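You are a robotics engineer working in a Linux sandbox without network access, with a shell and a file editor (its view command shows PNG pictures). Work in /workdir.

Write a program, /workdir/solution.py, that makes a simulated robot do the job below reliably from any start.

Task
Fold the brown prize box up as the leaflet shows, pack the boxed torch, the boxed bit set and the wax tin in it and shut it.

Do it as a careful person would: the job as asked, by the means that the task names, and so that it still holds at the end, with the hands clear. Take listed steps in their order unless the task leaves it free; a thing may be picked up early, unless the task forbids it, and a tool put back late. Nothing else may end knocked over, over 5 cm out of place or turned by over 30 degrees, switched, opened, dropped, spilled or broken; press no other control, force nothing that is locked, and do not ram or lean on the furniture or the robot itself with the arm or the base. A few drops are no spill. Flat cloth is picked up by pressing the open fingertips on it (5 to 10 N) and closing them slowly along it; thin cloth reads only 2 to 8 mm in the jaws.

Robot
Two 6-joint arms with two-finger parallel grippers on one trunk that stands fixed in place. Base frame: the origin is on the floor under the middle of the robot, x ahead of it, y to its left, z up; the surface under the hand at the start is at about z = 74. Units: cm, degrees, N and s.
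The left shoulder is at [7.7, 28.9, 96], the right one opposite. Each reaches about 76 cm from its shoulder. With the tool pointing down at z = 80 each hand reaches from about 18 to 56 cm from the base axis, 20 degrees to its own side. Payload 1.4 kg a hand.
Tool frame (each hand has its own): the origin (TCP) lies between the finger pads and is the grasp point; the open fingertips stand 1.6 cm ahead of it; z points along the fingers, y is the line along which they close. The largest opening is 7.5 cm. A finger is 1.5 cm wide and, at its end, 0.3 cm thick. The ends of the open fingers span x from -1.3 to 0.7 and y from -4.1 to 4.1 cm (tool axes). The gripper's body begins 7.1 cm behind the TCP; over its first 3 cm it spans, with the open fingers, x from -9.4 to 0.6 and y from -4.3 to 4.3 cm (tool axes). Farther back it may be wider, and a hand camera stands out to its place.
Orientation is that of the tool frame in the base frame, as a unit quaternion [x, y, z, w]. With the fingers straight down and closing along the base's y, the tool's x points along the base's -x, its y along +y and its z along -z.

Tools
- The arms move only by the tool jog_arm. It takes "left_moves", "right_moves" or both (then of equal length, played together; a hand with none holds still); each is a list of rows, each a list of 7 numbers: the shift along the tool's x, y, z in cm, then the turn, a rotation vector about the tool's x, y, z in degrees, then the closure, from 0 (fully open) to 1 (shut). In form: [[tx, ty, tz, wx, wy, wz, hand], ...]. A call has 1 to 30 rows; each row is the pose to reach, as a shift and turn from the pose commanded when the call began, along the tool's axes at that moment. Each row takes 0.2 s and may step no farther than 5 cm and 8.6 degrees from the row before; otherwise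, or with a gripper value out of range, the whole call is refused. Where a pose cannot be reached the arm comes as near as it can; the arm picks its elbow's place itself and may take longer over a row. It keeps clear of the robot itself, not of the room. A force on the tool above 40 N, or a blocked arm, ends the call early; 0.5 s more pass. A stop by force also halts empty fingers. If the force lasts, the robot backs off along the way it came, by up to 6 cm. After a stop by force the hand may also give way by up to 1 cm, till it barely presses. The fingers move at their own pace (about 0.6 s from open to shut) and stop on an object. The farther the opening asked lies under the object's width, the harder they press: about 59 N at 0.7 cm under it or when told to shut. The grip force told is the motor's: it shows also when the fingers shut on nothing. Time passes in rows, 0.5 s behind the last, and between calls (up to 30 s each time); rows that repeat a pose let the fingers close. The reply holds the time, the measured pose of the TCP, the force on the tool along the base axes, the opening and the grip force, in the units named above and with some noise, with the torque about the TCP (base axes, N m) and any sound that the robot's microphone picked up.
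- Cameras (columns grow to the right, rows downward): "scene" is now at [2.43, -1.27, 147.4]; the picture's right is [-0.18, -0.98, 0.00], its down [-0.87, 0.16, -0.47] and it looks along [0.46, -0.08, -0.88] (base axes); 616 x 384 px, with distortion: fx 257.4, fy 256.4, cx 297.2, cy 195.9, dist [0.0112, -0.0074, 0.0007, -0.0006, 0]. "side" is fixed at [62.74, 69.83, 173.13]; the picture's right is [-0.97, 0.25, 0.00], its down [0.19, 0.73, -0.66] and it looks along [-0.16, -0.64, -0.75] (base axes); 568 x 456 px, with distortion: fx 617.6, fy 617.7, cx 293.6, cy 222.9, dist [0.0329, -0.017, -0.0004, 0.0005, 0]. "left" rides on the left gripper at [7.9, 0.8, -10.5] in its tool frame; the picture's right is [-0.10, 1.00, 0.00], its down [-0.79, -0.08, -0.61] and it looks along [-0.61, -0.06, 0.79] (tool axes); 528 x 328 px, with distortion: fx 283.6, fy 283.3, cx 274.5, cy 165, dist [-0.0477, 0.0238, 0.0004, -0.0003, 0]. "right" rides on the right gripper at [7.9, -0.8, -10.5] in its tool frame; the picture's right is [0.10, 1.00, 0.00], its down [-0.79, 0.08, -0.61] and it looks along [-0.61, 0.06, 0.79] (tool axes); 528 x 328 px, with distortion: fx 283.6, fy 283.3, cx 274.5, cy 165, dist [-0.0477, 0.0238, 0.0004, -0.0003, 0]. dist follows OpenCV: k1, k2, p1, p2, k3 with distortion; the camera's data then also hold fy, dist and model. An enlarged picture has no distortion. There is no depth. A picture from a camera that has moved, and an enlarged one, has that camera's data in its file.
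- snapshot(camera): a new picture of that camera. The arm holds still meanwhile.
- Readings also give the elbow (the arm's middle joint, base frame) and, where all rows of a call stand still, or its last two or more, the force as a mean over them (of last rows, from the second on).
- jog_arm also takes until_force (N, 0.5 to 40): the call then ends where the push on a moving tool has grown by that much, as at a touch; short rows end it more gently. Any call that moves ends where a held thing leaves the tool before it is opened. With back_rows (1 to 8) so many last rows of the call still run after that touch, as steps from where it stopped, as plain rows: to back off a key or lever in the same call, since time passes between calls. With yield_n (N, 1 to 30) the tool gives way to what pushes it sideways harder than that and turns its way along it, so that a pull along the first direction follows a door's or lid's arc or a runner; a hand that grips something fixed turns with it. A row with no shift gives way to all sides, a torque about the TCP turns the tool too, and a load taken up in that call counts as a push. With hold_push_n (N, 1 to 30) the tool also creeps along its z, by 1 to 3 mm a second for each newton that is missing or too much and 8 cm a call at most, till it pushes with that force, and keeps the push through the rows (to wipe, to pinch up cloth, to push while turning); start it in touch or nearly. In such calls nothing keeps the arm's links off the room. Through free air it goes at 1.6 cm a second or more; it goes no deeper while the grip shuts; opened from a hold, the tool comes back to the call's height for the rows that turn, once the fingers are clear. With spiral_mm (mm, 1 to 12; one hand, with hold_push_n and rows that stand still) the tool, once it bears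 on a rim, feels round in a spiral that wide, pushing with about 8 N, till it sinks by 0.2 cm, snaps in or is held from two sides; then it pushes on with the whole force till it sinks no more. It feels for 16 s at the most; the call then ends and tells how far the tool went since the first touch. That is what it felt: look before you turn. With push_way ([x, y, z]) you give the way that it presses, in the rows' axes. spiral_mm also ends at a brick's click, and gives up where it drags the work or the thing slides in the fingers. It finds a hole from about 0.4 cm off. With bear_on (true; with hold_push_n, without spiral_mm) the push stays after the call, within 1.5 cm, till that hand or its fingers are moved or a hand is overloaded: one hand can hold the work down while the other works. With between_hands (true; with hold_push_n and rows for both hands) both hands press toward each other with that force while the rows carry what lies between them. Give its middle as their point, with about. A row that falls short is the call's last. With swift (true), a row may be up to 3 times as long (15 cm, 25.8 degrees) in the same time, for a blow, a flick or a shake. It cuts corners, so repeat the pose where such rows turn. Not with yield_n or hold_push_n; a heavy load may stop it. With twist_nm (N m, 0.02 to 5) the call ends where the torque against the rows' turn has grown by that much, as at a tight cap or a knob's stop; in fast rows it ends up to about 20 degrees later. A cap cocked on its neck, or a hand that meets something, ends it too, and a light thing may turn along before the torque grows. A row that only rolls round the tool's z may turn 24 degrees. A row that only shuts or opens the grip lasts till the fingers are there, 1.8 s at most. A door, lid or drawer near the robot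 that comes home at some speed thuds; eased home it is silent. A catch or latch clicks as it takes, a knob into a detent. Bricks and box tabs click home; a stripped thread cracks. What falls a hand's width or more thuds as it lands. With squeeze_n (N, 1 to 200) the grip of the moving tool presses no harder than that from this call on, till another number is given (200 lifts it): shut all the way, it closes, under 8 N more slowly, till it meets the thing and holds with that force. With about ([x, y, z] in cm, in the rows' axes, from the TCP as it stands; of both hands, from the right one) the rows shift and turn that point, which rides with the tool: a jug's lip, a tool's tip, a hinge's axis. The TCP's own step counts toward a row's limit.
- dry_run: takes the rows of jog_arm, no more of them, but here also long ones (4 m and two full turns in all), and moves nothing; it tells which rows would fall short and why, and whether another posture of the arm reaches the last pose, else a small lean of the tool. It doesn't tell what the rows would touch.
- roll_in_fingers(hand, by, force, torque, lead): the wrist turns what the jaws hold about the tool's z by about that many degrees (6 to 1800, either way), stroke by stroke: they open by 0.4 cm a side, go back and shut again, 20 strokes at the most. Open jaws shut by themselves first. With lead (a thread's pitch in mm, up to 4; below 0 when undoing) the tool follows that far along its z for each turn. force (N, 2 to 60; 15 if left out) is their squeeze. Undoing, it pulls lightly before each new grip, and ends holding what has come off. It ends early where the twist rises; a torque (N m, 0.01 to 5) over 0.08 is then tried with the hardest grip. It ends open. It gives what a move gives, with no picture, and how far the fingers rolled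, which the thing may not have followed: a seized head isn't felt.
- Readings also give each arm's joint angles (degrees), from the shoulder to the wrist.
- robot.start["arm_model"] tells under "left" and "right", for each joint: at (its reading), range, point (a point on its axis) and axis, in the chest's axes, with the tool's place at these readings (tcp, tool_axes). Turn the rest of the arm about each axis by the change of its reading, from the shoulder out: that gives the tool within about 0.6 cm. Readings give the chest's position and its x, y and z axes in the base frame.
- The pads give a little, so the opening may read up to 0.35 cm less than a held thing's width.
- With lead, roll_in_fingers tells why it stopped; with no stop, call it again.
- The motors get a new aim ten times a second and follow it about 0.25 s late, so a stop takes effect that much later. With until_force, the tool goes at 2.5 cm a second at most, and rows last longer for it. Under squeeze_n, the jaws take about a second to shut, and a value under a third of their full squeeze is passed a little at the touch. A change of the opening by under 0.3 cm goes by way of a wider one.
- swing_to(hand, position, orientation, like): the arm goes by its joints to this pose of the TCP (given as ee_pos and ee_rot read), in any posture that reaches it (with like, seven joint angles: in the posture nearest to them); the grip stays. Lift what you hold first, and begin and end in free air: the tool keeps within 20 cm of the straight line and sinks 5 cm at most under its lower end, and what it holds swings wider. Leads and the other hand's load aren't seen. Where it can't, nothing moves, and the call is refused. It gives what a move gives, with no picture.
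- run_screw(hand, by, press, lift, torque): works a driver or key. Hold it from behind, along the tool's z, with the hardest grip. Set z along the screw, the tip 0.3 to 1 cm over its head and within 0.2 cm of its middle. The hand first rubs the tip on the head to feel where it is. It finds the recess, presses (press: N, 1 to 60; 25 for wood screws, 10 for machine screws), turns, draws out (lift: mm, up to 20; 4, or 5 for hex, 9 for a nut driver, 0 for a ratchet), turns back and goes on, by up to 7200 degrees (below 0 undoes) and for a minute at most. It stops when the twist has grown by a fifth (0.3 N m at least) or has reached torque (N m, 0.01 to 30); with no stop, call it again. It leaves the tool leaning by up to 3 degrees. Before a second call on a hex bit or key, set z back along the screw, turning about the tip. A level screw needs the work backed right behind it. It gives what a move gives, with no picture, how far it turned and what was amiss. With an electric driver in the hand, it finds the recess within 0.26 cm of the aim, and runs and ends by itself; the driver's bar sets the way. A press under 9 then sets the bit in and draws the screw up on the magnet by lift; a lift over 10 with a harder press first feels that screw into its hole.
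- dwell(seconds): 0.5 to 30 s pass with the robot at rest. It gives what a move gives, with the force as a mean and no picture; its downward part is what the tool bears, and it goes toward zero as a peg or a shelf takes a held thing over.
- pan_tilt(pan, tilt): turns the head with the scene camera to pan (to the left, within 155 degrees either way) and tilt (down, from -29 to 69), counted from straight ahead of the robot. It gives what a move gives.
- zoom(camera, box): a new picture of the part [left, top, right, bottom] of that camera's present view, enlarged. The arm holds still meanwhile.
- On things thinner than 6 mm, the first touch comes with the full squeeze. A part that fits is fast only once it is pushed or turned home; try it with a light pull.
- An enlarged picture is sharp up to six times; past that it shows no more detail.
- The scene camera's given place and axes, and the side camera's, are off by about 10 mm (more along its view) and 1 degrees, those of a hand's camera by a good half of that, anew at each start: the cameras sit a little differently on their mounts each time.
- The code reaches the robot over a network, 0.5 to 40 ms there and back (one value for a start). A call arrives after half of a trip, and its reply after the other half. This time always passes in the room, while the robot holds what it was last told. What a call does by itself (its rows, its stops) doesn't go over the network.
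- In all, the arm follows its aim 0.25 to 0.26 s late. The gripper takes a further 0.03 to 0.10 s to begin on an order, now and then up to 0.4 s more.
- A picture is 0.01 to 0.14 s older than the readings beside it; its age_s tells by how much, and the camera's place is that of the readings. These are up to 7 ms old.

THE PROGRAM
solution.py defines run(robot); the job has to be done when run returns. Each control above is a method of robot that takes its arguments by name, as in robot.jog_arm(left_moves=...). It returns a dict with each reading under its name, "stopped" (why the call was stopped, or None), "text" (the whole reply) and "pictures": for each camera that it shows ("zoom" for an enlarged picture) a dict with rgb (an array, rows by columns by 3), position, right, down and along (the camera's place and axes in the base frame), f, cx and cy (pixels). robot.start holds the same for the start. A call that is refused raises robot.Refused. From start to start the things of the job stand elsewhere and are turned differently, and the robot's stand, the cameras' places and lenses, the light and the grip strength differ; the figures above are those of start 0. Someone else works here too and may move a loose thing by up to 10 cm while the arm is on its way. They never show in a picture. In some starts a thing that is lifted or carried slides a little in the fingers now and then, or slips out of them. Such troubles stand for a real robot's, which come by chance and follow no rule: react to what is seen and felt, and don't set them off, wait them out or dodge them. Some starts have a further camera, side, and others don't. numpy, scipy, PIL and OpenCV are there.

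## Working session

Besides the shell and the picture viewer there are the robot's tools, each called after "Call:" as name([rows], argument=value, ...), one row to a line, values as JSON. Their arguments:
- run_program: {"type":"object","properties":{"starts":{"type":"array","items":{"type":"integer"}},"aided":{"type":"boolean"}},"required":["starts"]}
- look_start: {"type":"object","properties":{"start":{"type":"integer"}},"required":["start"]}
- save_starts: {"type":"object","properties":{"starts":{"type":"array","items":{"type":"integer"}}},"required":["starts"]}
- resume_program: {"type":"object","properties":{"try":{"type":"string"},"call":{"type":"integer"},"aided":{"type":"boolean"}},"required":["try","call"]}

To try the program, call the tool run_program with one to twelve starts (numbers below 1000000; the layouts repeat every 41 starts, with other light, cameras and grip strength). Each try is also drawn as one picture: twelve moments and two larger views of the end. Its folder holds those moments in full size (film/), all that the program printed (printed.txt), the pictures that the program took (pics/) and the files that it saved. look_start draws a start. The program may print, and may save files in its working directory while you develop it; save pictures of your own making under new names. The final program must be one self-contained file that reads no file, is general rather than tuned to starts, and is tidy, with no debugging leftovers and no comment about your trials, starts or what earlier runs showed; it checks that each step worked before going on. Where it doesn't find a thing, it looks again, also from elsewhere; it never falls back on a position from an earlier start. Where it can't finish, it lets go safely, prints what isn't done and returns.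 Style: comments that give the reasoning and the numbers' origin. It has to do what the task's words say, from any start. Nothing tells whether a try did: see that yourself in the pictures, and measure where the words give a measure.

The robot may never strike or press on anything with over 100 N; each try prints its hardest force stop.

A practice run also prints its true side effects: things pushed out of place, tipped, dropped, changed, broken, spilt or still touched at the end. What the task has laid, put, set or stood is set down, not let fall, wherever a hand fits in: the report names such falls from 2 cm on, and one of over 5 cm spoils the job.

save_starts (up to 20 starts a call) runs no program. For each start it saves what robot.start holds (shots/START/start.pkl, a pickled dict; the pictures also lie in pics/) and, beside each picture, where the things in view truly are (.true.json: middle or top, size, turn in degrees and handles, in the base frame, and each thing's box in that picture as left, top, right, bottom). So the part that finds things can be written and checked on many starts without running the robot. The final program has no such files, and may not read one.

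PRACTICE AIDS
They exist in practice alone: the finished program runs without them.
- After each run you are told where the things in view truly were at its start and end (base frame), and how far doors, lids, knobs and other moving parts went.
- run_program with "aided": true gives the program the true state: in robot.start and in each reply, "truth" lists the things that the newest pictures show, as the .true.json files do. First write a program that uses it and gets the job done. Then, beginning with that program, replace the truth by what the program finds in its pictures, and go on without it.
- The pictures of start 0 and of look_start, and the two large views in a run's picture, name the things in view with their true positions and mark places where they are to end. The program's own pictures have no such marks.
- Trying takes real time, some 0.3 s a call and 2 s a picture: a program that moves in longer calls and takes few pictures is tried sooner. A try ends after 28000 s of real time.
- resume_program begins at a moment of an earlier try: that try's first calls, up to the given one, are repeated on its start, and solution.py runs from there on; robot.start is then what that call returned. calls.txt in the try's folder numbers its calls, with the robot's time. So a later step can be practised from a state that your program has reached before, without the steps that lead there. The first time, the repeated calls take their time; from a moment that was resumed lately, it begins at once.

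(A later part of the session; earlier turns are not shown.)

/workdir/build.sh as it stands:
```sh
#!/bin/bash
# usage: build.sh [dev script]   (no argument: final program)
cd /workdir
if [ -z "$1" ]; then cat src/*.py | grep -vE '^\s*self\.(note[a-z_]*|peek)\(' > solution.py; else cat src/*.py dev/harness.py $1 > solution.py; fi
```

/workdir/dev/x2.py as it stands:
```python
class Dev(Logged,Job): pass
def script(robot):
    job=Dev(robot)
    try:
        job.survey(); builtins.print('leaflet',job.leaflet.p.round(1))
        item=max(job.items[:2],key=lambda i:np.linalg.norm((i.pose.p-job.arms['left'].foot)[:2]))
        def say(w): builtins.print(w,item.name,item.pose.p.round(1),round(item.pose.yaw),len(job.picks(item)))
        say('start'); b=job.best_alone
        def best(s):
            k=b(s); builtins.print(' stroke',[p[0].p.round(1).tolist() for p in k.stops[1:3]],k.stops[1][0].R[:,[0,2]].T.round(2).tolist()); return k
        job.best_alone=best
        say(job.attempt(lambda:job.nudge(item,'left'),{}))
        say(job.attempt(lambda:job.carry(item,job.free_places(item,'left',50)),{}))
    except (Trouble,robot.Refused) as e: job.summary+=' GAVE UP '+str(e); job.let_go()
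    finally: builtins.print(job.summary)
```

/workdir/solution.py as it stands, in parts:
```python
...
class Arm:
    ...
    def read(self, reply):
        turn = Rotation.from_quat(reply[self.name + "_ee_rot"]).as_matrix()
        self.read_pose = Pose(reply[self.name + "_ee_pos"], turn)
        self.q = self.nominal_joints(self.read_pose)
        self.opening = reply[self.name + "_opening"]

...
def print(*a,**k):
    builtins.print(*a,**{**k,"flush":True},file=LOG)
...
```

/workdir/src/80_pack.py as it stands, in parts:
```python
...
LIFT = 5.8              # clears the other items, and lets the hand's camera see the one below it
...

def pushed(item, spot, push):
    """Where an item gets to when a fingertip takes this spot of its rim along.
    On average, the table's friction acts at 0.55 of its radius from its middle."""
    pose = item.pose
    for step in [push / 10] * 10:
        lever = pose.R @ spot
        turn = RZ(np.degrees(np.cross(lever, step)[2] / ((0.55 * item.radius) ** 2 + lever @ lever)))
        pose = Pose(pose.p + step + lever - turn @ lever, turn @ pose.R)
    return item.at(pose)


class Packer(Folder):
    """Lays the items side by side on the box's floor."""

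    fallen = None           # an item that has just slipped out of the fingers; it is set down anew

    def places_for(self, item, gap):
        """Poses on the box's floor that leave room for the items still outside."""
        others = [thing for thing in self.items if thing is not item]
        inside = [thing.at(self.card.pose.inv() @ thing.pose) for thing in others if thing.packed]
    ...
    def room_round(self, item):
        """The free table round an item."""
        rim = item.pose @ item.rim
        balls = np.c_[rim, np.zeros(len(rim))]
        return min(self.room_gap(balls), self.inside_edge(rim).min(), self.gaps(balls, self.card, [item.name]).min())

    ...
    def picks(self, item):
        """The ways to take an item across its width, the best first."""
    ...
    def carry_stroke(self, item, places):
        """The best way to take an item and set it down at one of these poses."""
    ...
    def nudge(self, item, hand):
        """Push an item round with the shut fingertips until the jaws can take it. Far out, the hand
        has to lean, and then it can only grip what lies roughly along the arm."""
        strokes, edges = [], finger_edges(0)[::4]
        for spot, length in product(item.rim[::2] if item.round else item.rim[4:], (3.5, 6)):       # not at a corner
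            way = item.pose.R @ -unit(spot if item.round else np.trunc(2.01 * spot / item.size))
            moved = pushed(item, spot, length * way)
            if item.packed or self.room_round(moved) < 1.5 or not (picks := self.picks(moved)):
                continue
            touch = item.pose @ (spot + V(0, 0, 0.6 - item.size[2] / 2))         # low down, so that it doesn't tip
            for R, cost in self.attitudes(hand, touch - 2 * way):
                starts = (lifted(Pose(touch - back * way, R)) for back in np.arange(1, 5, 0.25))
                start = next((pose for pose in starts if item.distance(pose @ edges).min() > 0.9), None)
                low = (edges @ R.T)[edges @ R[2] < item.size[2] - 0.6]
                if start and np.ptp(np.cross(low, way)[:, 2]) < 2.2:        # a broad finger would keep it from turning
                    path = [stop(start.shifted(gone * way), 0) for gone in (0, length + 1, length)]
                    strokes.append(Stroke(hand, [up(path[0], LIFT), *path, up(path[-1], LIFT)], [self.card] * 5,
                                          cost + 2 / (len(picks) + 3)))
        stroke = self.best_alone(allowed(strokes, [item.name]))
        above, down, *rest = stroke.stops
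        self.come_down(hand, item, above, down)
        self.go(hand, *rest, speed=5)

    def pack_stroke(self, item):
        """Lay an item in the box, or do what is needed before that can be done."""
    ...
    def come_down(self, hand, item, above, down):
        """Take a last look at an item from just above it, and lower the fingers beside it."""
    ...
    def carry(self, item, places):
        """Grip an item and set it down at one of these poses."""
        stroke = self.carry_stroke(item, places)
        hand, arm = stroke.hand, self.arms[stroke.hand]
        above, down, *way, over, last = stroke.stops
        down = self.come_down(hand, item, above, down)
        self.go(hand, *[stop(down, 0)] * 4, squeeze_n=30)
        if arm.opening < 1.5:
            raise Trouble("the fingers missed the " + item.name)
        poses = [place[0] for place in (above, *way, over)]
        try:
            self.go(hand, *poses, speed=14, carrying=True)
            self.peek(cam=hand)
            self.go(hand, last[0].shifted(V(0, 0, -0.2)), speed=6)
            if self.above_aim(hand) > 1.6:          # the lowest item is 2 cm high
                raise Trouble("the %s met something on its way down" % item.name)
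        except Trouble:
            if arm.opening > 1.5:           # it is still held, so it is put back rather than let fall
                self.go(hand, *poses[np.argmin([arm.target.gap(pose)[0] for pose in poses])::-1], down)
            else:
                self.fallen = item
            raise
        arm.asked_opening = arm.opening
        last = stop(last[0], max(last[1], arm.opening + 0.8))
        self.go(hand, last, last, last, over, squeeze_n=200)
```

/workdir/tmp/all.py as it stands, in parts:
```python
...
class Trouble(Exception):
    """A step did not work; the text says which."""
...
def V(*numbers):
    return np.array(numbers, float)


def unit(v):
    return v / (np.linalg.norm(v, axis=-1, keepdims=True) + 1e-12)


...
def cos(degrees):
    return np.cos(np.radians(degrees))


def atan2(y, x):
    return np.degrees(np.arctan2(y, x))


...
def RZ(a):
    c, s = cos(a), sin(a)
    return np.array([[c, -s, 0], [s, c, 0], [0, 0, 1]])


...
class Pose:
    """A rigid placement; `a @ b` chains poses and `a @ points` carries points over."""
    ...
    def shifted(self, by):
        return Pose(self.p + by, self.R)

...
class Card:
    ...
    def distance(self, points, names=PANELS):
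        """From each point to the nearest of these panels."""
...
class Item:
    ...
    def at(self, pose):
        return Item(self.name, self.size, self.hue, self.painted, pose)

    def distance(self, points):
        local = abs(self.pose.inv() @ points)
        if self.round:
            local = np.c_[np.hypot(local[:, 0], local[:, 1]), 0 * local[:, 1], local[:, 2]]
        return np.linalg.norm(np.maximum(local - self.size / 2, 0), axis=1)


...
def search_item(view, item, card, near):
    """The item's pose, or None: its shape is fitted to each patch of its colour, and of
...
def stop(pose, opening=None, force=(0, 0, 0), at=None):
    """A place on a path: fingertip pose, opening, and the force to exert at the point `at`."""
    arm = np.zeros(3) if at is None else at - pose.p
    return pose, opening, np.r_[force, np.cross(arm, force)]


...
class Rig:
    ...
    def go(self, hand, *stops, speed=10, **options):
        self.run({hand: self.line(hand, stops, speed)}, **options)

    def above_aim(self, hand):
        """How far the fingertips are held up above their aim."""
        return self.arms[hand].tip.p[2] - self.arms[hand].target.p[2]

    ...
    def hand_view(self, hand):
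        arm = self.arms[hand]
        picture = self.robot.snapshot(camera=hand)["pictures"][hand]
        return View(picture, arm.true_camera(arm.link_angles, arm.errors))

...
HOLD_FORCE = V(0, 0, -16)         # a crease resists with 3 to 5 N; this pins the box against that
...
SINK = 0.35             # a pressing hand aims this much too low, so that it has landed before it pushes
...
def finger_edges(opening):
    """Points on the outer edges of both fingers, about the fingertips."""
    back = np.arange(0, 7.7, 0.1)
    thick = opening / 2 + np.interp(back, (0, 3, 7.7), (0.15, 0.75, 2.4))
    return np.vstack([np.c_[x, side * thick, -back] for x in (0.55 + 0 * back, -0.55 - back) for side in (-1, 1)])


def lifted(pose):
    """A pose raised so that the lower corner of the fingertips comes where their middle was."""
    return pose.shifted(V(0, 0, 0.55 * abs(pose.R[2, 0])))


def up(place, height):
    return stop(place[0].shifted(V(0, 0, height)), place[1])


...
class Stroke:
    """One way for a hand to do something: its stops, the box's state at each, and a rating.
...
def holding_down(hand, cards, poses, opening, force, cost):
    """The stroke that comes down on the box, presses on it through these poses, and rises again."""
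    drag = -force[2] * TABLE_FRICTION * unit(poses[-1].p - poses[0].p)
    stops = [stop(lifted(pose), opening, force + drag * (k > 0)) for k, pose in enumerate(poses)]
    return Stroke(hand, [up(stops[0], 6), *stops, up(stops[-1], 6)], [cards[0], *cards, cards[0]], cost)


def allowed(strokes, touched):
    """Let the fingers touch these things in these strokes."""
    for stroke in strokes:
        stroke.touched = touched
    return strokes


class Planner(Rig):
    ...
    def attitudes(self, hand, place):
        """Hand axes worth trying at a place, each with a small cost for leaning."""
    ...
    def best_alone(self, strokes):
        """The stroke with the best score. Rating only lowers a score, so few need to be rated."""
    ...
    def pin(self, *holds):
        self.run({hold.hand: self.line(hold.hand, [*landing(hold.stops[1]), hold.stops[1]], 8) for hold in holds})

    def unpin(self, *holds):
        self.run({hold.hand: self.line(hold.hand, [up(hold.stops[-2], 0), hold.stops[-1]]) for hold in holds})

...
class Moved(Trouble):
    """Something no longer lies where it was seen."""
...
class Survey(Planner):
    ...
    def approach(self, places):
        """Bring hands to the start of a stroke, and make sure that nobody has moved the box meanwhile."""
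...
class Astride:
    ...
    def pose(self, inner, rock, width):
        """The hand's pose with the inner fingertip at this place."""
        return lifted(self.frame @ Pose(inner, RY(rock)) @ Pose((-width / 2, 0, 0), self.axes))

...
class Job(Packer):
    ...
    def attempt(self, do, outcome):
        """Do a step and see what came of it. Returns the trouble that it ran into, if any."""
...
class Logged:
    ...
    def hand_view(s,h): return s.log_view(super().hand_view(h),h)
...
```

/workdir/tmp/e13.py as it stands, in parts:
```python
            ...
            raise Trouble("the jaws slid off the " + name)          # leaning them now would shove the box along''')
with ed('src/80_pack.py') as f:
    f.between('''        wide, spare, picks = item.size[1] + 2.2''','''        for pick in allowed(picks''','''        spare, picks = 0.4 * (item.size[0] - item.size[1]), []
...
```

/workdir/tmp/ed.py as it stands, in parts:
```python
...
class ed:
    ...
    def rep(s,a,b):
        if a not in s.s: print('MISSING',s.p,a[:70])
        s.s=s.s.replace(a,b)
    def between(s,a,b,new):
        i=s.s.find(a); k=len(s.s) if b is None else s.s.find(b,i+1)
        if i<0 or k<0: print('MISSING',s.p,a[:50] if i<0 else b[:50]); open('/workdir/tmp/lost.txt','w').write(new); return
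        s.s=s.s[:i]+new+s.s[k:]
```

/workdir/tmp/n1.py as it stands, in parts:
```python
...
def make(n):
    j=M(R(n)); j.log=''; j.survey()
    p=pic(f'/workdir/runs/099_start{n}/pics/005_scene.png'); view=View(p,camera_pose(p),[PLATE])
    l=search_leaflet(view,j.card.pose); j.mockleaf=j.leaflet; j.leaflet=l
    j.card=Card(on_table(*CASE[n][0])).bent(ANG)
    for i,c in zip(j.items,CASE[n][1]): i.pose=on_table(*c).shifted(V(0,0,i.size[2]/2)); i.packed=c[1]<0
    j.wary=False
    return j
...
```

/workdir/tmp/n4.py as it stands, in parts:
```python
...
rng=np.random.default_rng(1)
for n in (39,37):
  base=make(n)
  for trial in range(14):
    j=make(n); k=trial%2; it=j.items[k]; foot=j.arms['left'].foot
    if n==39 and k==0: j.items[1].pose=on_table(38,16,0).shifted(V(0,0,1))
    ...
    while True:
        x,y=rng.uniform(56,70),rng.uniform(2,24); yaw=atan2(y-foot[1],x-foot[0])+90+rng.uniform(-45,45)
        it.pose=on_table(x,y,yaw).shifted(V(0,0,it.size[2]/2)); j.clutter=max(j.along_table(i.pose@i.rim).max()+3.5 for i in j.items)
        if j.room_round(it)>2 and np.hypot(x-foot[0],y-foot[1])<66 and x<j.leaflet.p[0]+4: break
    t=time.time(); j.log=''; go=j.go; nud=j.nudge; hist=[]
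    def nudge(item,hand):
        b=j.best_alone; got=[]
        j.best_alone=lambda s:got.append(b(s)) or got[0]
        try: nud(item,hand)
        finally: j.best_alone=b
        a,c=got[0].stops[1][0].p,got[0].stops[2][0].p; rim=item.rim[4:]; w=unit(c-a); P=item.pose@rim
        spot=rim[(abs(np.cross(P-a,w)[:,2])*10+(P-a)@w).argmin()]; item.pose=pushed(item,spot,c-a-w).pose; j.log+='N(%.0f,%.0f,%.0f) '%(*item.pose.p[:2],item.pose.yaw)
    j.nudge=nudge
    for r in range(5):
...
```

Call:
run_program(starts=[39,37], aided=true)

```text
start 39: the program crashed; ended at 138 s after 76 calls; force stops 0; side effects: none; picture: runs/101_start39/film.png
truly, at the start (base frame, cm): brown prize box middle [50.2, -17.1, 74.1], turned 166.0 degrees; boxed torch middle [61.0, 6.8, 75.3], turned 116.0 degrees; brown prize box inside top [50.2, -17.3, 74.3], turned 166.0 degrees; boxed bit set middle [65.9, 17.9, 75.0], turned 63.0 degrees; wax tin middle [47.9, 9.3, 75.0], turned 89.0 degrees; brown prize box right side middle [39.9, -14.5, 74.1], turned to 0.0 degrees (shut 90.0, open 0.0); brown prize box right back ear middle [37.5, -23.8, 74.1], turned to 0.0 degrees (shut 90.0, open 0.0); brown prize box right front ear middle [42.4, -4.9, 74.1], turned to -0.0 degrees (shut 90.0, open 0.0); brown prize box back wall middle [47.8, -26.6, 74.1], turned to -0.0 degrees (shut 90.0, open 0.0); brown prize box right lid wing middle [36.0, -33.3, 74.1], turned to 0.0 degrees (shut 90.0, open 0.0); brown prize box front wall middle [52.7, -7.7, 74.1], turned to -0.0 degrees (shut 90.0, open 0.0); brown prize box wall top middle [53.3, -5.4, 74.1], turned to 0.0 degrees (shut 90.0, open 0.0); brown prize box lid middle [45.5, -35.5, 74.1], turned to 0.0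 degrees (shut 90.0, open 0.0); brown prize box inner wall middle [53.9, -3.1, 74.1], turned to 0.0 degrees (shut 90.0, open 0.0); steel ball middle [47.3, 27.0, 75.9], turned -90.0 degrees; brown prize box left side middle [60.6, -19.8, 74.1], turned to 0.0 degrees (shut 90.0, open 0.0)
truly, at the end (base frame, cm): brown prize box middle [50.2, -17.1, 74.1], turned 166.0 degrees; boxed torch middle [61.0, 6.8, 75.3], turned 116.0 degrees; brown prize box inside top [50.2, -17.3, 74.3], turned 166.0 degrees; boxed bit set middle [70.0, 15.1, 75.0], turned 33.0 degrees; wax tin middle [47.9, 9.3, 75.0], turned 89.0 degrees; brown prize box right lid wing middle [36.0, -33.3, 74.1], turned to 0.0 degrees (shut 90.0, open 0.0); thumb nut middle [40.2, 34.5, 74.6], turned -90.0 degrees; thumb nut middle [40.2, 40.5, 74.6], turned -90.0 degrees; brown prize box right back ear middle [37.5, -23.8, 74.1], turned to 0.0 degrees (shut 90.0, open 0.0); steel ball middle [47.3, 35.0, 75.9], turned -90.0 degrees; brown prize box lid flap middle [43.3, -43.9, 74.1], turned to 0.0 degrees (shut 90.0, open 0.0); steel ball middle [47.3, 39.0, 75.9], turned -90.0 degrees; brown prize box lid middle [45.5, -35.5, 74.1], turned to 0.0 degrees (shut 90.0, open 0.0); steel ball middle [47.3, 31.0, 75.9], turned -90.0 degrees; steel ball middle [47.3, 27.0, 75.9], turned -90.0 degrees; teal cell middle [51.5, 37.2, 75.7], turned -90.0 degrees
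truly, parts that move: brown prize box right side turns from 90 (shut) to 0 (open) degrees: 0 at the start, 0 to 0 on the way, 0 at the end; brown prize box right back ear turns from 90 (shut) to 0 (open) degrees: 0 at the start, 0 to 0 on the way, 0 at the end; brown prize box right front ear turns from 90 (shut) to 0 (open) degrees: -0 at the start, -0 to -0 on the way, -0 at the end; brown prize box back wall turns from 90 (shut) to 0 (open) degrees: -0 at the start, -0 to -0 on the way, -0 at the end; brown prize box right lid wing turns from 90 (shut) to 0 (open) degrees: 0 at the start, 0 to 0 on the way, 0 at the end; brown prize box front wall turns from 90 (shut) to 0 (open) degrees: -0 at the start, -0 to -0 on the way, -0 at the end; brown prize box wall top turns from 90 (shut) to 0 (open) degrees: 0 at the start, 0 to 0 on the way, 0 at the end; brown prize box lid turns from 90 (shut) to 0 (open) degrees: 0 at the start, 0 to 0 on the way, 0 at the end
leaflet [66.9 -2.7 74. ]
start boxed bit set [65.3 17.  75. ] 64 0
 stroke [[62.5, 20.2, 74.8], [68.8, 17.1, 74.8]] [[-0.38, 0.84, -0.38], [0.58, -0.1, -0.81]]
None boxed bit set [69.3 14.4 75. ] 34 6
no hand can get there boxed bit set [69.3 14.3 75. ] 36 4
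!N
Traceback (most recent call last):
  File "solution.py", line 2600, in run
    pickle.dump(STATES,open('states.pkl','wb')); pickle.dump([(n,d['t'],d['key']) for n,d in STATES.items()],open('index.pkl','wb'))
    ~~~~~~~~~~~^^^^^^^^^^^^^^^^^^^^^^^^^^^^^^^^
AttributeError: Can't get local object 'script.<locals>.best'

start 37: the program crashed; ended at 167 s after 87 calls; force stops 0; side effects: none; picture: runs/101_start37/film.png
truly, at the start (base frame, cm): brown prize box middle [41.8, -12.8, 74.1], turned 179.0 degrees; boxed torch middle [58.9, 8.6, 75.3], turned -113.0 degrees; brown prize box inside top [41.8, -13.0, 74.3], turned 179.0 degrees; boxed bit set middle [41.7, 17.0, 75.0], turned 82.0 degrees; wax tin middle [34.6, 23.6, 75.0], turned -17.0 degrees; brown prize box right side middle [31.1, -12.6, 74.1], turned to 0.0 degrees (shut 90.0, open 0.0); brown prize box right front ear middle [31.2, -2.7, 74.1], turned to -0.0 degrees (shut 90.0, open 0.0); brown prize box inner wall middle [42.0, 1.7, 74.1], turned to 0.0 degrees (shut 90.0, open 0.0); brown prize box right back ear middle [30.9, -22.3, 74.1], turned to 0.0 degrees (shut 90.0, open 0.0); brown prize box wall top middle [42.0, -0.7, 74.1], turned to 0.0 degrees (shut 90.0, open 0.0); brown prize box front wall middle [41.9, -3.1, 74.1], turned to -0.0 degrees (shut 90.0, open 0.0); steel ball middle [37.3, 32.0, 75.9], turned -90.0 degrees; brown prize box back wall middle [41.6, -22.5, 74.1], turned to -0.0 degrees (shut 90.0, open 0.0); teal cell middle [41.5, 33.8, 75.7], turned -90.0 degrees; brown prize box right lid wing middle [31.7, -31.8, 74.1], turned to 0.0 degrees (shut 90.0, open 0.0); steel ball middle [37.3, 36.0, 75.9], turned -90.0 degrees
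truly, at the end (base frame, cm): brown prize box middle [41.8, -12.8, 74.1], turned 179.0 degrees; boxed torch middle [32.0, 10.0, 75.3], turned 40.0 degrees; brown prize box inside top [41.8, -13.0, 74.3], turned 179.0 degrees; boxed bit set middle [41.7, 17.0, 75.0], turned 82.0 degrees; wax tin middle [34.6, 23.6, 75.0], turned -17.0 degrees; thumb nut middle [30.2, 39.5, 74.6], turned -90.0 degrees; brown prize box right lid wing middle [31.7, -31.8, 74.1], turned to 0.0 degrees (shut 90.0, open 0.0); steel ball middle [37.3, 36.0, 75.9], turned -90.0 degrees; steel ball middle [37.3, 40.0, 75.9], turned -90.0 degrees; thumb nut middle [30.2, 45.5, 74.6], turned -90.0 degrees; steel ball middle [37.3, 32.0, 75.9], turned -90.0 degrees; steel ball middle [37.3, 44.0, 75.9], turned -90.0 degrees; teal cell middle [41.5, 33.8, 75.7], turned -90.0 degrees; teal cell middle [41.5, 42.2, 75.7], turned -90.0 degrees; brown prize box right back ear middle [30.9, -22.3, 74.1], turned to 0.0 degrees (shut 90.0, open 0.0); brown prize box lid flap middle [41.4, -40.5, 74.1], turned to 0.0 degrees (shut 90.0, open 0.0)
truly, parts that move: brown prize box right side turns from 90 (shut) to 0 (open) degrees: 0 at the start, 0 to 0 on the way, 0 at the end; brown prize box right front ear turns from 90 (shut) to 0 (open) degrees: -0 at the start, -0 to -0 on the way, -0 at the end; brown prize box inner wall turns from 90 (shut) to 0 (open) degrees: 0 at the start, 0 to 0 on the way, 0 at the end; brown prize box right back ear turns from 90 (shut) to 0 (open) degrees: 0 at the start, 0 to 0 on the way, 0 at the end; brown prize box wall top turns from 90 (shut) to 0 (open) degrees: 0 at the start, 0 to 0 on the way, 0 at the end; brown prize box front wall turns from 90 (shut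) to 0 (open) degrees: -0 at the start, -0 to -0 on the way, -0 at the end; brown prize box back wall turns from 90 (shut) to 0 (open) degrees: -0 at the start, -0 to -0 on the way, -0 at the end; brown prize box right lid wing turns from 90 (shut) to 0 (open) degrees: 0 at the start, 0 to 0 on the way, 0 at the end
leaflet [60.   0.7 74. ]
start boxed torch [60.   8.8 75.3] 65 112
 stroke [[64.8, 17.2, 74.6], [62.9, 13.1, 74.6]] [[0.41, 0.91, 0.05], [0.3, -0.08, -0.95]]
None boxed torch [58.9  6.8 75.3] 64 123
 stroke [[59.3, 7.1, 75.3], [47.7, 7.4, 82.6]] [[0.43, 0.9, 0.0], [0.37, -0.18, -0.91]]
None boxed torch [33.3 10.1 75.3] 38 432

Traceback (most recent call last):
  File "solution.py", line 2600, in run
    pickle.dump(STATES,open('states.pkl','wb')); pickle.dump([(n,d['t'],d['key']) for n,d in STATES.items()],open('index.pkl','wb'))
    ~~~~~~~~~~~^^^^^^^^^^^^^^^^^^^^^^^^^^^^^^^^
AttributeError: Can't get local object 'script.<locals>.best'
```

```bash
cd /workdir && bash build.sh; cat tmp/n4.log
```

```text
39 torch 63,23,51 r58 l6/68 True 3s
39 t set 68,11,77 r64 !no hand c!no hand c!no hand c!no hand c!no hand c False 30s
39 torch 56,19,81 r52 l10/68 True 3s
39 t set 61,19,61 r56 l7/110 True 3s
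39 torch 62,5,57 r62 l2/68 True 3s
39 t set 59,8,90 r57 l7/110 True 3s
39 torch 60,13,115 r57 l7/68 True 3s
39 t set 69,18,83 r65 !no hand c!no hand c!no hand c!no hand c!no hand c False 31s
39 torch 60,6,108 r59 l6/68 True 3s
39 t set 63,5,77 r63 l8N(62,2,60) r2/110 True 12s
39 torch 67,15,114 r63 l3/68 True 3s
39 t set 57,14,68 r53 l7/110 True 3s
39 torch 57,16,106 r53 l8/68 True 3s
39 t set 64,8,100 r62 l7N(66,9,135) !no hand cl-3/110 True 44s
37 torch 63,13,96 r60 l4/68 True 3s
37 t set 58,20,96 r53 !there is !there is !there is !there is !there is  False 6s
37 torch 59,16,103 r55 l7/68 True 3s
37 t set 64,20,101 r59 !there is !there is !there is !there is !there is  False 5s
37 torch 61,12,60 r58 l4/68 True 3s
37 t set 63,19,61 r58 !there is !there is !there is !there is !there is  False 5s
37 torch 59,11,46 r56 l6/68 True 4s
37 t set 59,24,106 r53 !there is !there is !there is !there is !there is  False 5s
37 torch 61,16,65 r57 l7/68 True 3s
37 t set 63,23,64 r57 !there is !there is !there is !there is !there is  False 5s
37 torch 61,19,36 r56 l7/68 True 3s
37 t set 61,19,89 r56 !there is !there is !there is !there is !there is  False 5s
37 torch 60,19,56 r55 l7/68 True 4s
37 t set 57,23,86 r52 !there is !there is !there is !there is !there is  False 7s
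```

```bash
cd /workdir && PYTHONPATH=tmp python - <<'E'
from ed import ed
with ed('src/80_pack.py') as f:
    f.between('''        strokes, edges = [], finger_edges(0)[::4]''','''        stroke = self.best_alone(allowed(strokes, [item.name]))''','''        strokes, edges = [], finger_edges(0)[::4]
        outward = unit((item.pose.p - self.arms[hand].foot) * V(1, 1, 0))
        for spot, length in product(item.rim[::2] if item.round else item.rim[4:], (3.5, 6)):       # not at a corner
            normal = unit(spot if item.round else np.trunc(2.01 * spot / item.size))
            way = item.pose.R @ -normal
            moved = pushed(item, spot, length * way)
            if item.packed or self.room_round(moved) < 1.5:
                continue
            awkward = (1.5 / (len(self.picks(moved)) + 3) + abs(moved.pose.R[:, 1] @ outward) / 5
                       + (moved.pose.p - item.pose.p) @ outward / 25)
            # Low down, so that the item doesn't tip; a little toward its end, since the fingers are 1.1 cm wide.
            touch = item.pose @ (1.3 * spot - 0.3 * (spot @ normal) * normal + V(0, 0, 0.6 - item.size[2] / 2))
            for R, cost in self.attitudes(hand, touch - 2 * way):
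                starts = (lifted(Pose(touch - back * way, R)) for back in np.arange(1, 5, 0.25))
                start = next((pose for pose in starts if item.distance(pose @ edges).min() > 0.9), None)
                low = (edges @ R.T)[edges @ R[2] < item.size[2] - 0.6]
                if start and np.ptp(np.cross(low, way)[:, 2]) < 2.2:        # a broad finger would keep it from turning
                    path = [stop(start.shifted(gone * way), 0) for gone in (0, length + 1, length)]
                    strokes.append(Stroke(hand, [up(path[0], LIFT), *path, up(path[-1], LIFT)], [self.card] * 5,
                                          cost + awkward))
''')
with ed('tmp/n4.py') as f:
    f.rep("for n in (39,37):\n  base=make(n)\n  for trial in range(14):","for n in (39,):\n  for trial,(X,Y,YAW) in enumerate(eval(sys.argv[1])):")
    f.rep("k=trial%2","k=1")
    f.rep("x,y=rng.uniform(56,70),rng.uniform(2,24); yaw=atan2(y-foot[1],x-foot[0])+90+rng.uniform(-45,45)","x,y,yaw=X,Y,YAW")
    f.rep("if j.room_round(it)>2 and np.hypot(x-foot[0],y-foot[1])<66 and x<j.leaflet.p[0]+4: break","break")
E
cd tmp; OMP_NUM_THREADS=1 timeout 100 python n4.py "[(65.9,17.9,63),(65.3,17,64),(67,18,68),(68,11,77)]" & OMP_NUM_THREADS=1 timeout 100 python n4.py "[(70,15.1,33),(64,8,100),(69,18,83)]"; wait
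```

```text
39 t set 66,18,63 r61 l7N(68,16,-4) l6/110 True 10s
39 t set 65,17,64 r61 l7N(68,15,-3) l6/110 True 10s
39 t set 67,18,68 r62 l6N(69,16,32) l3/110 True 10s
39 t set 70,15,33 r66 l2N(73,16,16) !no hand cl-1N(75,14,51) l-7N(77,16,34) !no hand c False 47s
39 t set 68,11,77 r65 !no hand c!no hand cl-1N(71,11,144) l2N(73,12,108) !no hand c False 36s
39 t set 64,8,100 r62 l6N(66,9,136) l3N(71,7,172) l-3/110 True 45s
```

```bash
cd /workdir && grep -n "def nudge" -A52 src/80_pack.py | cut -d- -f2-
```

```text
115:    def nudge(self, item, hand):
        """Push an item round with the shut fingertips until the jaws can take it. Far out, the hand
        has to lean, and then it can only grip what lies roughly along the arm."""
        strokes, edges = [], finger_edges(0)[::4]
        outward = unit((item.pose.p - self.arms[hand].foot) * V(1, 1, 0))
        for spot, length in product(item.rim[::2] if item.round else item.rim[4:], (3.5, 6)):       # not at a corner
            normal = unit(spot if item.round else np.trunc(2.01 * spot / item.size))
            way = item.pose.R @ -normal
            moved = pushed(item, spot, length * way)
            if item.packed or self.room_round(moved) < 1.5:
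                continue
            awkward = (1.5 / (len(self.picks(moved)) + 3) + abs(moved.pose.R[:, 1] @ outward) / 5
                       + (moved.pose.p - item.pose.p) @ outward / 25)
            # Low down, so that the item doesn't tip; a little toward its end, since the fingers are 1.1 cm wide.
            touch = item.pose @ (1.3 * spot - 0.3 * (spot @ normal) * normal + V(0, 0, 0.6 - item.size[2] / 2))
            for R, cost in self.attitudes(hand, touch - 2 * way):
                starts = (lifted(Pose(touch - back * way, R)) for back in np.arange(1, 5, 0.25))
                start = next((pose for pose in starts if item.distance(pose @ edges).min() > 0.9), None)
                low = (edges @ R.T)[edges @ R[2] < item.size[2] - 0.6]
                if start and np.ptp(np.cross(low, way)[:, 2]) < 2.2:        # a broad finger would keep it from turning
                    path = [stop(start.shifted(gone * way), 0) for gone in (0, length + 1, length)]
                    strokes.append(Stroke(hand, [up(path[0], LIFT), *path, up(path[-1], LIFT)], [self.card] * 5,
                                          cost + awkward))
        stroke = self.best_alone(allowed(strokes, [item.name]))
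        above, down, *rest = stroke.stops
        self.come_down(hand, item, above, down)
        self.go(hand, *rest, speed=5)

    def pack_stroke(self, item):
        """Lay an item in the box, or do what is needed before that can be done."""
        for gap in AMPLE_GAP, LEAST_GAP:
            with suppress(NoRoom):
                return self.carry(item, places := self.places_for(item, gap))
        if places:              # the slanting grip that reaches far out doesn't fit into the box
            reach, hand = min((np.linalg.norm((item.pose.p - arm.foot)[:2]), hand) for hand, arm in self.arms.items())
            with suppress(NoRoom):
                return self.carry(item, self.free_places(item, hand, min(reach - 6, 50)))
            return self.nudge(item, hand)
        for thing in self.items[::-1]:
            if thing.packed and (places := self.places_for(thing, AMPLE_GAP)):          # it has slipped into the way
                return self.carry(thing, places)
        raise Trouble("there is no room in the box for the " + item.name)

    def come_down(self, hand, item, above, down):
        """Take a last look at an item from just above it, and lower the fingers beside it."""
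        self.approach({hand: above})
        seen = search_item(self.hand_view(hand), item, self.card, item.pose.p)
        if self.wary and not (seen and item.distance(seen @ item.rim).max() < 1.2):
            item.pose, item.in_doubt = seen or item.pose, not seen
            raise Moved("the %s has been moved" % item.name)
        item.in_doubt = True
        down = down[0].shifted(np.clip((seen or item.pose).p - item.pose.p, -0.8, 0.8))
        self.go(hand, down, down, speed=8)
```

```bash
cd /workdir && cp -r src tmp/bk13 && grep -n "def slide" -A22 src/70_fold.py | cut -d- -f2-; PYTHONPATH=tmp python - <<'E'
from ed import ed
with ed('src/80_pack.py') as f:
    f.between('def pushed(item','class Packer','')
    f.between('    def nudge(self','    def pack_stroke(','''    def draw_in(self, item, hand):
        """Press the shut fingertips on an item and slide it toward the arm. Far out the hand has
        to lean, and then it can only grip what lies roughly along the arm."""
        strokes, bearing = [], atan2(*(self.arms[hand].foot - item.pose.p)[1::-1])
        for turn, length in product(range(-60, 61, 10), (4, 7, 10)):
            way = RZ(bearing + turn)[:, 0]
            shifts = np.outer((0, 0.5, length / 2, length), way)
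            if item.packed or min(self.room_round(item.at(item.pose.shifted(shift))) for shift in shifts[2:]) < 1.8:
                continue
            spot = item.pose.p + item.size[2] * (V(0, 0, 0.5) - 0.25 * way)      # behind its middle, or it might tip
            for R, cost in self.attitudes(hand, spot + V(0, 0, 6)):
                poses = [Pose(spot + shift - V(0, 0, SINK), R) for shift in shifts]
                strokes.append(holding_down(hand, [self.card] * 4, poses, 0, HOLD_FORCE / 2,
                                            cost + (10 - length * cos(turn)) / 15))
        stroke = self.best_alone(allowed(strokes, [item.name]))
        offset = self.last_look_at(item, stroke)
        stroke.stops = [(pose.shifted(offset), *rest) for pose, *rest in stroke.stops]
        self.pin(stroke)
        self.go(hand, *stroke.stops[2:-1], speed=5)
        self.unpin(stroke)

''')
    f.rep('return self.nudge(item, hand)','return self.draw_in(item, hand)')
    f.between('    def come_down(self','''        if arm.opening < 1.5:
            raise Trouble("the fingers missed''','''    def last_look_at(self, item, stroke):
        """Bring a hand over an item and look at it from there. Returns by how much the stroke must be shifted."""
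        self.approach({stroke.hand: stroke.stops[0]})
        seen = search_item(self.hand_view(stroke.hand), item, self.card, item.pose.p)
        if self.wary and not (seen and item.distance(seen @ item.rim).max() < 1.2):
            item.pose, item.in_doubt = seen or item.pose, not seen
            raise Moved("the %s has been moved" % item.name)
        item.in_doubt = True
        return np.clip((seen or item.pose).p - item.pose.p, -0.8, 0.8)

    def carry(self, item, places):
        """Grip an item and set it down at one of these poses."""
        stroke = self.carry_stroke(item, places)
        hand, arm = stroke.hand, self.arms[stroke.hand]
        above, down, *way, over, last = stroke.stops
        down = down[0].shifted(self.last_look_at(item, stroke))
        self.go(hand, down, down, speed=8)
        if self.above_aim(hand) > 0.6:          # shutting the jaws now would flick it away
            raise Trouble("a finger landed on the " + item.name)
        self.go(hand, *[stop(down, 0)] * 4, squeeze_n=30)
''')
with ed('tmp/n4.py') as f:
    f.rep('nud=j.nudge','nud=j.draw_in'); f.rep('j.nudge=nudge','j.draw_in=nudge')
    f.between("        a,c=got[0]","    j.draw_in=","        item.pose=item.pose.shifted(got[0].stops[-2][0].p-got[0].stops[1][0].p); j.log+='N(%.0f,%.0f) '%(*item.pose.p[:2],)\n")
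with ed('dev/x2.py') as f:
    f.between("; b=job.best_alone","        say(job.attempt(lambda:job.nudge","\n")
    f.rep('job.nudge','job.draw_in')
    f.between("        say(job.attempt(lambda:job.carry","    except","")
E
cd tmp; OMP_NUM_THREADS=1 timeout 50 python n4.py "[(65.9,17.9,63),(67,18,68),(68,11,77)]" & OMP_NUM_THREADS=1 timeout 50 python n4.py "[(64,8,100),(69,18,83),(70,15.1,33)]"; wait
```

```text
611:    def slide(self, goal):
        """Once the sides stand fast, one hand can take the box by a side and slide it to a new pose."""
        cards = [Card(self.card.pose.toward(goal, share), self.card.angles) for share in (0, 0, 0.5, 1, 1)]
        strokes = []
        for side in "near side", "far side":
            for hand, way, cost in ways_astride(self.card.crease[side], (0, -3, 3), range(-30, 31, 15)):
                grip = self.card.pose.inv() @ way.clamping(0, 2.9)[0]
                stops = [up(stop(card.pose @ grip, 2), height) for card, height in zip(cards, (4.5, 0, 0, 0, 4.5))]
                strokes += allowed([Stroke(hand, stops, cards, cost)], [side])
        stroke = self.best_alone(strokes)
        hand, (above, first, middle, last, away) = stroke.hand, stroke.stops
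        self.approach({hand: above})
        self.go(hand, first, stop(first[0], 0), first[0], middle[0], last[0], last[0], last, last, away, speed=7)
        self.card = cards[-1]
39 t set 66,18,63 r61 l9N(56,18) l10/110 True 8s
39 t set 67,18,68 r62 l9N(57,18) l10/110 True 8s
39 t set 64,8,100 r62 l7N(55,5) l7/110 True 19s
39 t set 68,11,77 r65 l9N(58,12) l7/110 True 8s
39 t set 69,18,83 r64 l9N(59,18) l7/110 True 8s
```

```bash
cd /workdir && sed -i "s/say('start')/say('start'); job.clutter+=2/" dev/x2.py && cat dev/x2.py && bash build.sh dev/x2.py && python -c "import solution"
```

```text
class Dev(Logged,Job): pass
def script(robot):
    job=Dev(robot)
    try:
        job.survey(); builtins.print('leaflet',job.leaflet.p.round(1))
        item=max(job.items[:2],key=lambda i:np.linalg.norm((i.pose.p-job.arms['left'].foot)[:2]))
        def say(w): builtins.print(w,item.name,item.pose.p.round(1),round(item.pose.yaw),len(job.picks(item)))
        say('start'); job.clutter+=2
        say(job.attempt(lambda:job.draw_in(item,'left'),{}))
    except (Trouble,robot.Refused) as e: job.summary+=' GAVE UP '+str(e); job.let_go()
    finally: builtins.print(job.summary)
```

Call:
run_program(starts=[39], aided=true)

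```text
start 39: the program ran to its end; ended at 131 s after 74 calls; force stops 0; side effects: none; picture: runs/102_start39/film.png
truly, at the start (base frame, cm): brown prize box middle [50.2, -17.1, 74.1], turned 166.0 degrees; boxed torch middle [61.0, 6.8, 75.3], turned 116.0 degrees; brown prize box inside top [50.2, -17.3, 74.3], turned 166.0 degrees; boxed bit set middle [65.9, 17.9, 75.0], turned 63.0 degrees; wax tin middle [47.9, 9.3, 75.0], turned 89.0 degrees; brown prize box right side middle [39.9, -14.5, 74.1], turned to 0.0 degrees (shut 90.0, open 0.0); brown prize box right back ear middle [37.5, -23.8, 74.1], turned to 0.0 degrees (shut 90.0, open 0.0); brown prize box right front ear middle [42.4, -4.9, 74.1], turned to -0.0 degrees (shut 90.0, open 0.0); brown prize box back wall middle [47.8, -26.6, 74.1], turned to -0.0 degrees (shut 90.0, open 0.0); brown prize box right lid wing middle [36.0, -33.3, 74.1], turned to 0.0 degrees (shut 90.0, open 0.0); brown prize box front wall middle [52.7, -7.7, 74.1], turned to -0.0 degrees (shut 90.0, open 0.0); brown prize box wall top middle [53.3, -5.4, 74.1], turned to 0.0 degrees (shut 90.0, open 0.0); brown prize box lid middle [45.5, -35.5, 74.1], turned to 0.0 degrees (shut 90.0, open 0.0); brown prize box inner wall middle [53.9, -3.1, 74.1], turned to 0.0 degrees (shut 90.0, open 0.0); steel ball middle [47.3, 27.0, 75.9], turned -90.0 degrees; brown prize box left side middle [60.6, -19.8, 74.1], turned to 0.0 degrees (shut 90.0, open 0.0)
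truly, at the end (base frame, cm): brown prize box middle [50.2, -17.1, 74.1], turned 166.0 degrees; boxed torch middle [61.0, 6.8, 75.3], turned 116.0 degrees; brown prize box inside top [50.2, -17.3, 74.3], turned 166.0 degrees; boxed bit set middle [56.0, 20.1, 75.0], turned 63.0 degrees; wax tin middle [47.9, 9.3, 75.0], turned 89.0 degrees; brown prize box right lid wing middle [36.0, -33.3, 74.1], turned to 0.0 degrees (shut 90.0, open 0.0); thumb nut middle [40.2, 34.5, 74.6], turned -90.0 degrees; thumb nut middle [40.2, 40.5, 74.6], turned -90.0 degrees; brown prize box right back ear middle [37.5, -23.8, 74.1], turned to 0.0 degrees (shut 90.0, open 0.0); steel ball middle [47.3, 35.0, 75.9], turned -90.0 degrees; steel ball middle [47.3, 39.0, 75.9], turned -90.0 degrees; brown prize box lid flap middle [43.3, -43.9, 74.1], turned to 0.0 degrees (shut 90.0, open 0.0); steel ball middle [47.3, 31.0, 75.9], turned -90.0 degrees; brown prize box lid middle [45.5, -35.5, 74.1], turned to 0.0 degrees (shut 90.0, open 0.0); steel ball middle [47.3, 27.0, 75.9], turned -90.0 degrees; teal cell middle [51.5, 37.2, 75.7], turned -90.0 degrees
truly, parts that move: brown prize box right side turns from 90 (shut) to 0 (open) degrees: 0 at the start, 0 to 0 on the way, 0 at the end; brown prize box right back ear turns from 90 (shut) to 0 (open) degrees: 0 at the start, 0 to 0 on the way, 0 at the end; brown prize box right front ear turns from 90 (shut) to 0 (open) degrees: -0 at the start, -0 to -0 on the way, -0 at the end; brown prize box back wall turns from 90 (shut) to 0 (open) degrees: -0 at the start, -0 to -0 on the way, -0 at the end; brown prize box right lid wing turns from 90 (shut) to 0 (open) degrees: 0 at the start, 0 to 0 on the way, 0 at the end; brown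 prize box front wall turns from 90 (shut) to 0 (open) degrees: -0 at the start, -0 to -0 on the way, -0 at the end; brown prize box wall top turns from 90 (shut) to 0 (open) degrees: 0 at the start, 0 to 0 on the way, 0 at the end; brown prize box lid turns from 90 (shut) to 0 (open) degrees: 0 at the start, 0 to 0 on the way, 0 at the end
leaflet [66.9 -2.7 74. ]
start boxed bit set [65.3 17.  75. ] 65 0
None boxed bit set [55.3 19.2 75. ] 65 119

end call 74 t 130.6 cpu 10
```

```bash
cd /workdir && sed -i 's/last_look_at/look_down_on/g' src/80_pack.py && bash build.sh && python -c "import solution" && awk 'length>130' solution.py | head; grep -n "self.note\|self.peek\|truth\|pushed(" solution.py; grep -n "def look_down_on" -A44 solution.py | cut -d- -f2-; cp -r src tmp/bk14; OMP_NUM_THREADS=1 timeout 25 python - <<'E'
import ast,builtins
t=ast.parse(open('/workdir/solution.py').read())
d={n.id for n in ast.walk(t) if isinstance(n,ast.Name) and not isinstance(n.ctx,ast.Load)}|{n.name for n in ast.walk(t) if isinstance(n,(ast.FunctionDef,ast.ClassDef,ast.ExceptHandler))}|{n.arg for n in ast.walk(t) if isinstance(n,ast.arg)}|{(n.asname or n.name) for n in ast.walk(t) if isinstance(n,ast.alias)}
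print('undefined',{n.id for n in ast.walk(t) if isinstance(n,ast.Name)}-d-set(dir(builtins)))
E
```

```text
2246:    def look_down_on(self, item, stroke):
        """Bring a hand over an item and look at it from there. Returns by how much the stroke must be shifted."""
        self.approach({stroke.hand: stroke.stops[0]})
        seen = search_item(self.hand_view(stroke.hand), item, self.card, item.pose.p)
        if self.wary and not (seen and item.distance(seen @ item.rim).max() < 1.2):
            item.pose, item.in_doubt = seen or item.pose, not seen
            raise Moved("the %s has been moved" % item.name)
        item.in_doubt = True
        return np.clip((seen or item.pose).p - item.pose.p, -0.8, 0.8)

    def carry(self, item, places):
        """Grip an item and set it down at one of these poses."""
        stroke = self.carry_stroke(item, places)
        hand, arm = stroke.hand, self.arms[stroke.hand]
        above, down, *way, over, last = stroke.stops
        down = down[0].shifted(self.look_down_on(item, stroke))
        self.go(hand, down, down, speed=8)
        if self.above_aim(hand) > 0.6:          # shutting the jaws now would flick it away
            raise Trouble("a finger landed on the " + item.name)
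        self.go(hand, *[stop(down, 0)] * 4, squeeze_n=30)
        if arm.opening < 1.5:
            raise Trouble("the fingers missed the " + item.name)
        poses = [place[0] for place in (above, *way, over)]
        try:
            self.go(hand, *poses, speed=14, carrying=True)
            self.go(hand, last[0].shifted(V(0, 0, -0.2)), speed=6)
            if self.above_aim(hand) > 1.6:          # the lowest item is 2 cm high
                raise Trouble("the %s met something on its way down" % item.name)
        except Trouble:
            if arm.opening > 1.5:           # it is still held, so it is put back rather than let fall
                self.go(hand, *poses[np.argmin([arm.target.gap(pose)[0] for pose in poses])::-1], down)
            else:
                self.fallen = item
            raise
        arm.asked_opening = arm.opening
        last = stop(last[0], max(last[1], arm.opening + 0.8))
        self.go(hand, last, last, last, over, squeeze_n=200)


# ------------------------------------------------------------------ the job

MOST_TRIES = 6          # at any one step
# Poses of the box (x, y, turn) to choose from, and those at which both arms have the most room
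# before and after the front wall is rolled.
BOX_POSES = V(*product(np.arange(26, 50, 1.5), np.arange(-28, 12, 1.5), range(-40, 41, 4)))
undefined set()
```

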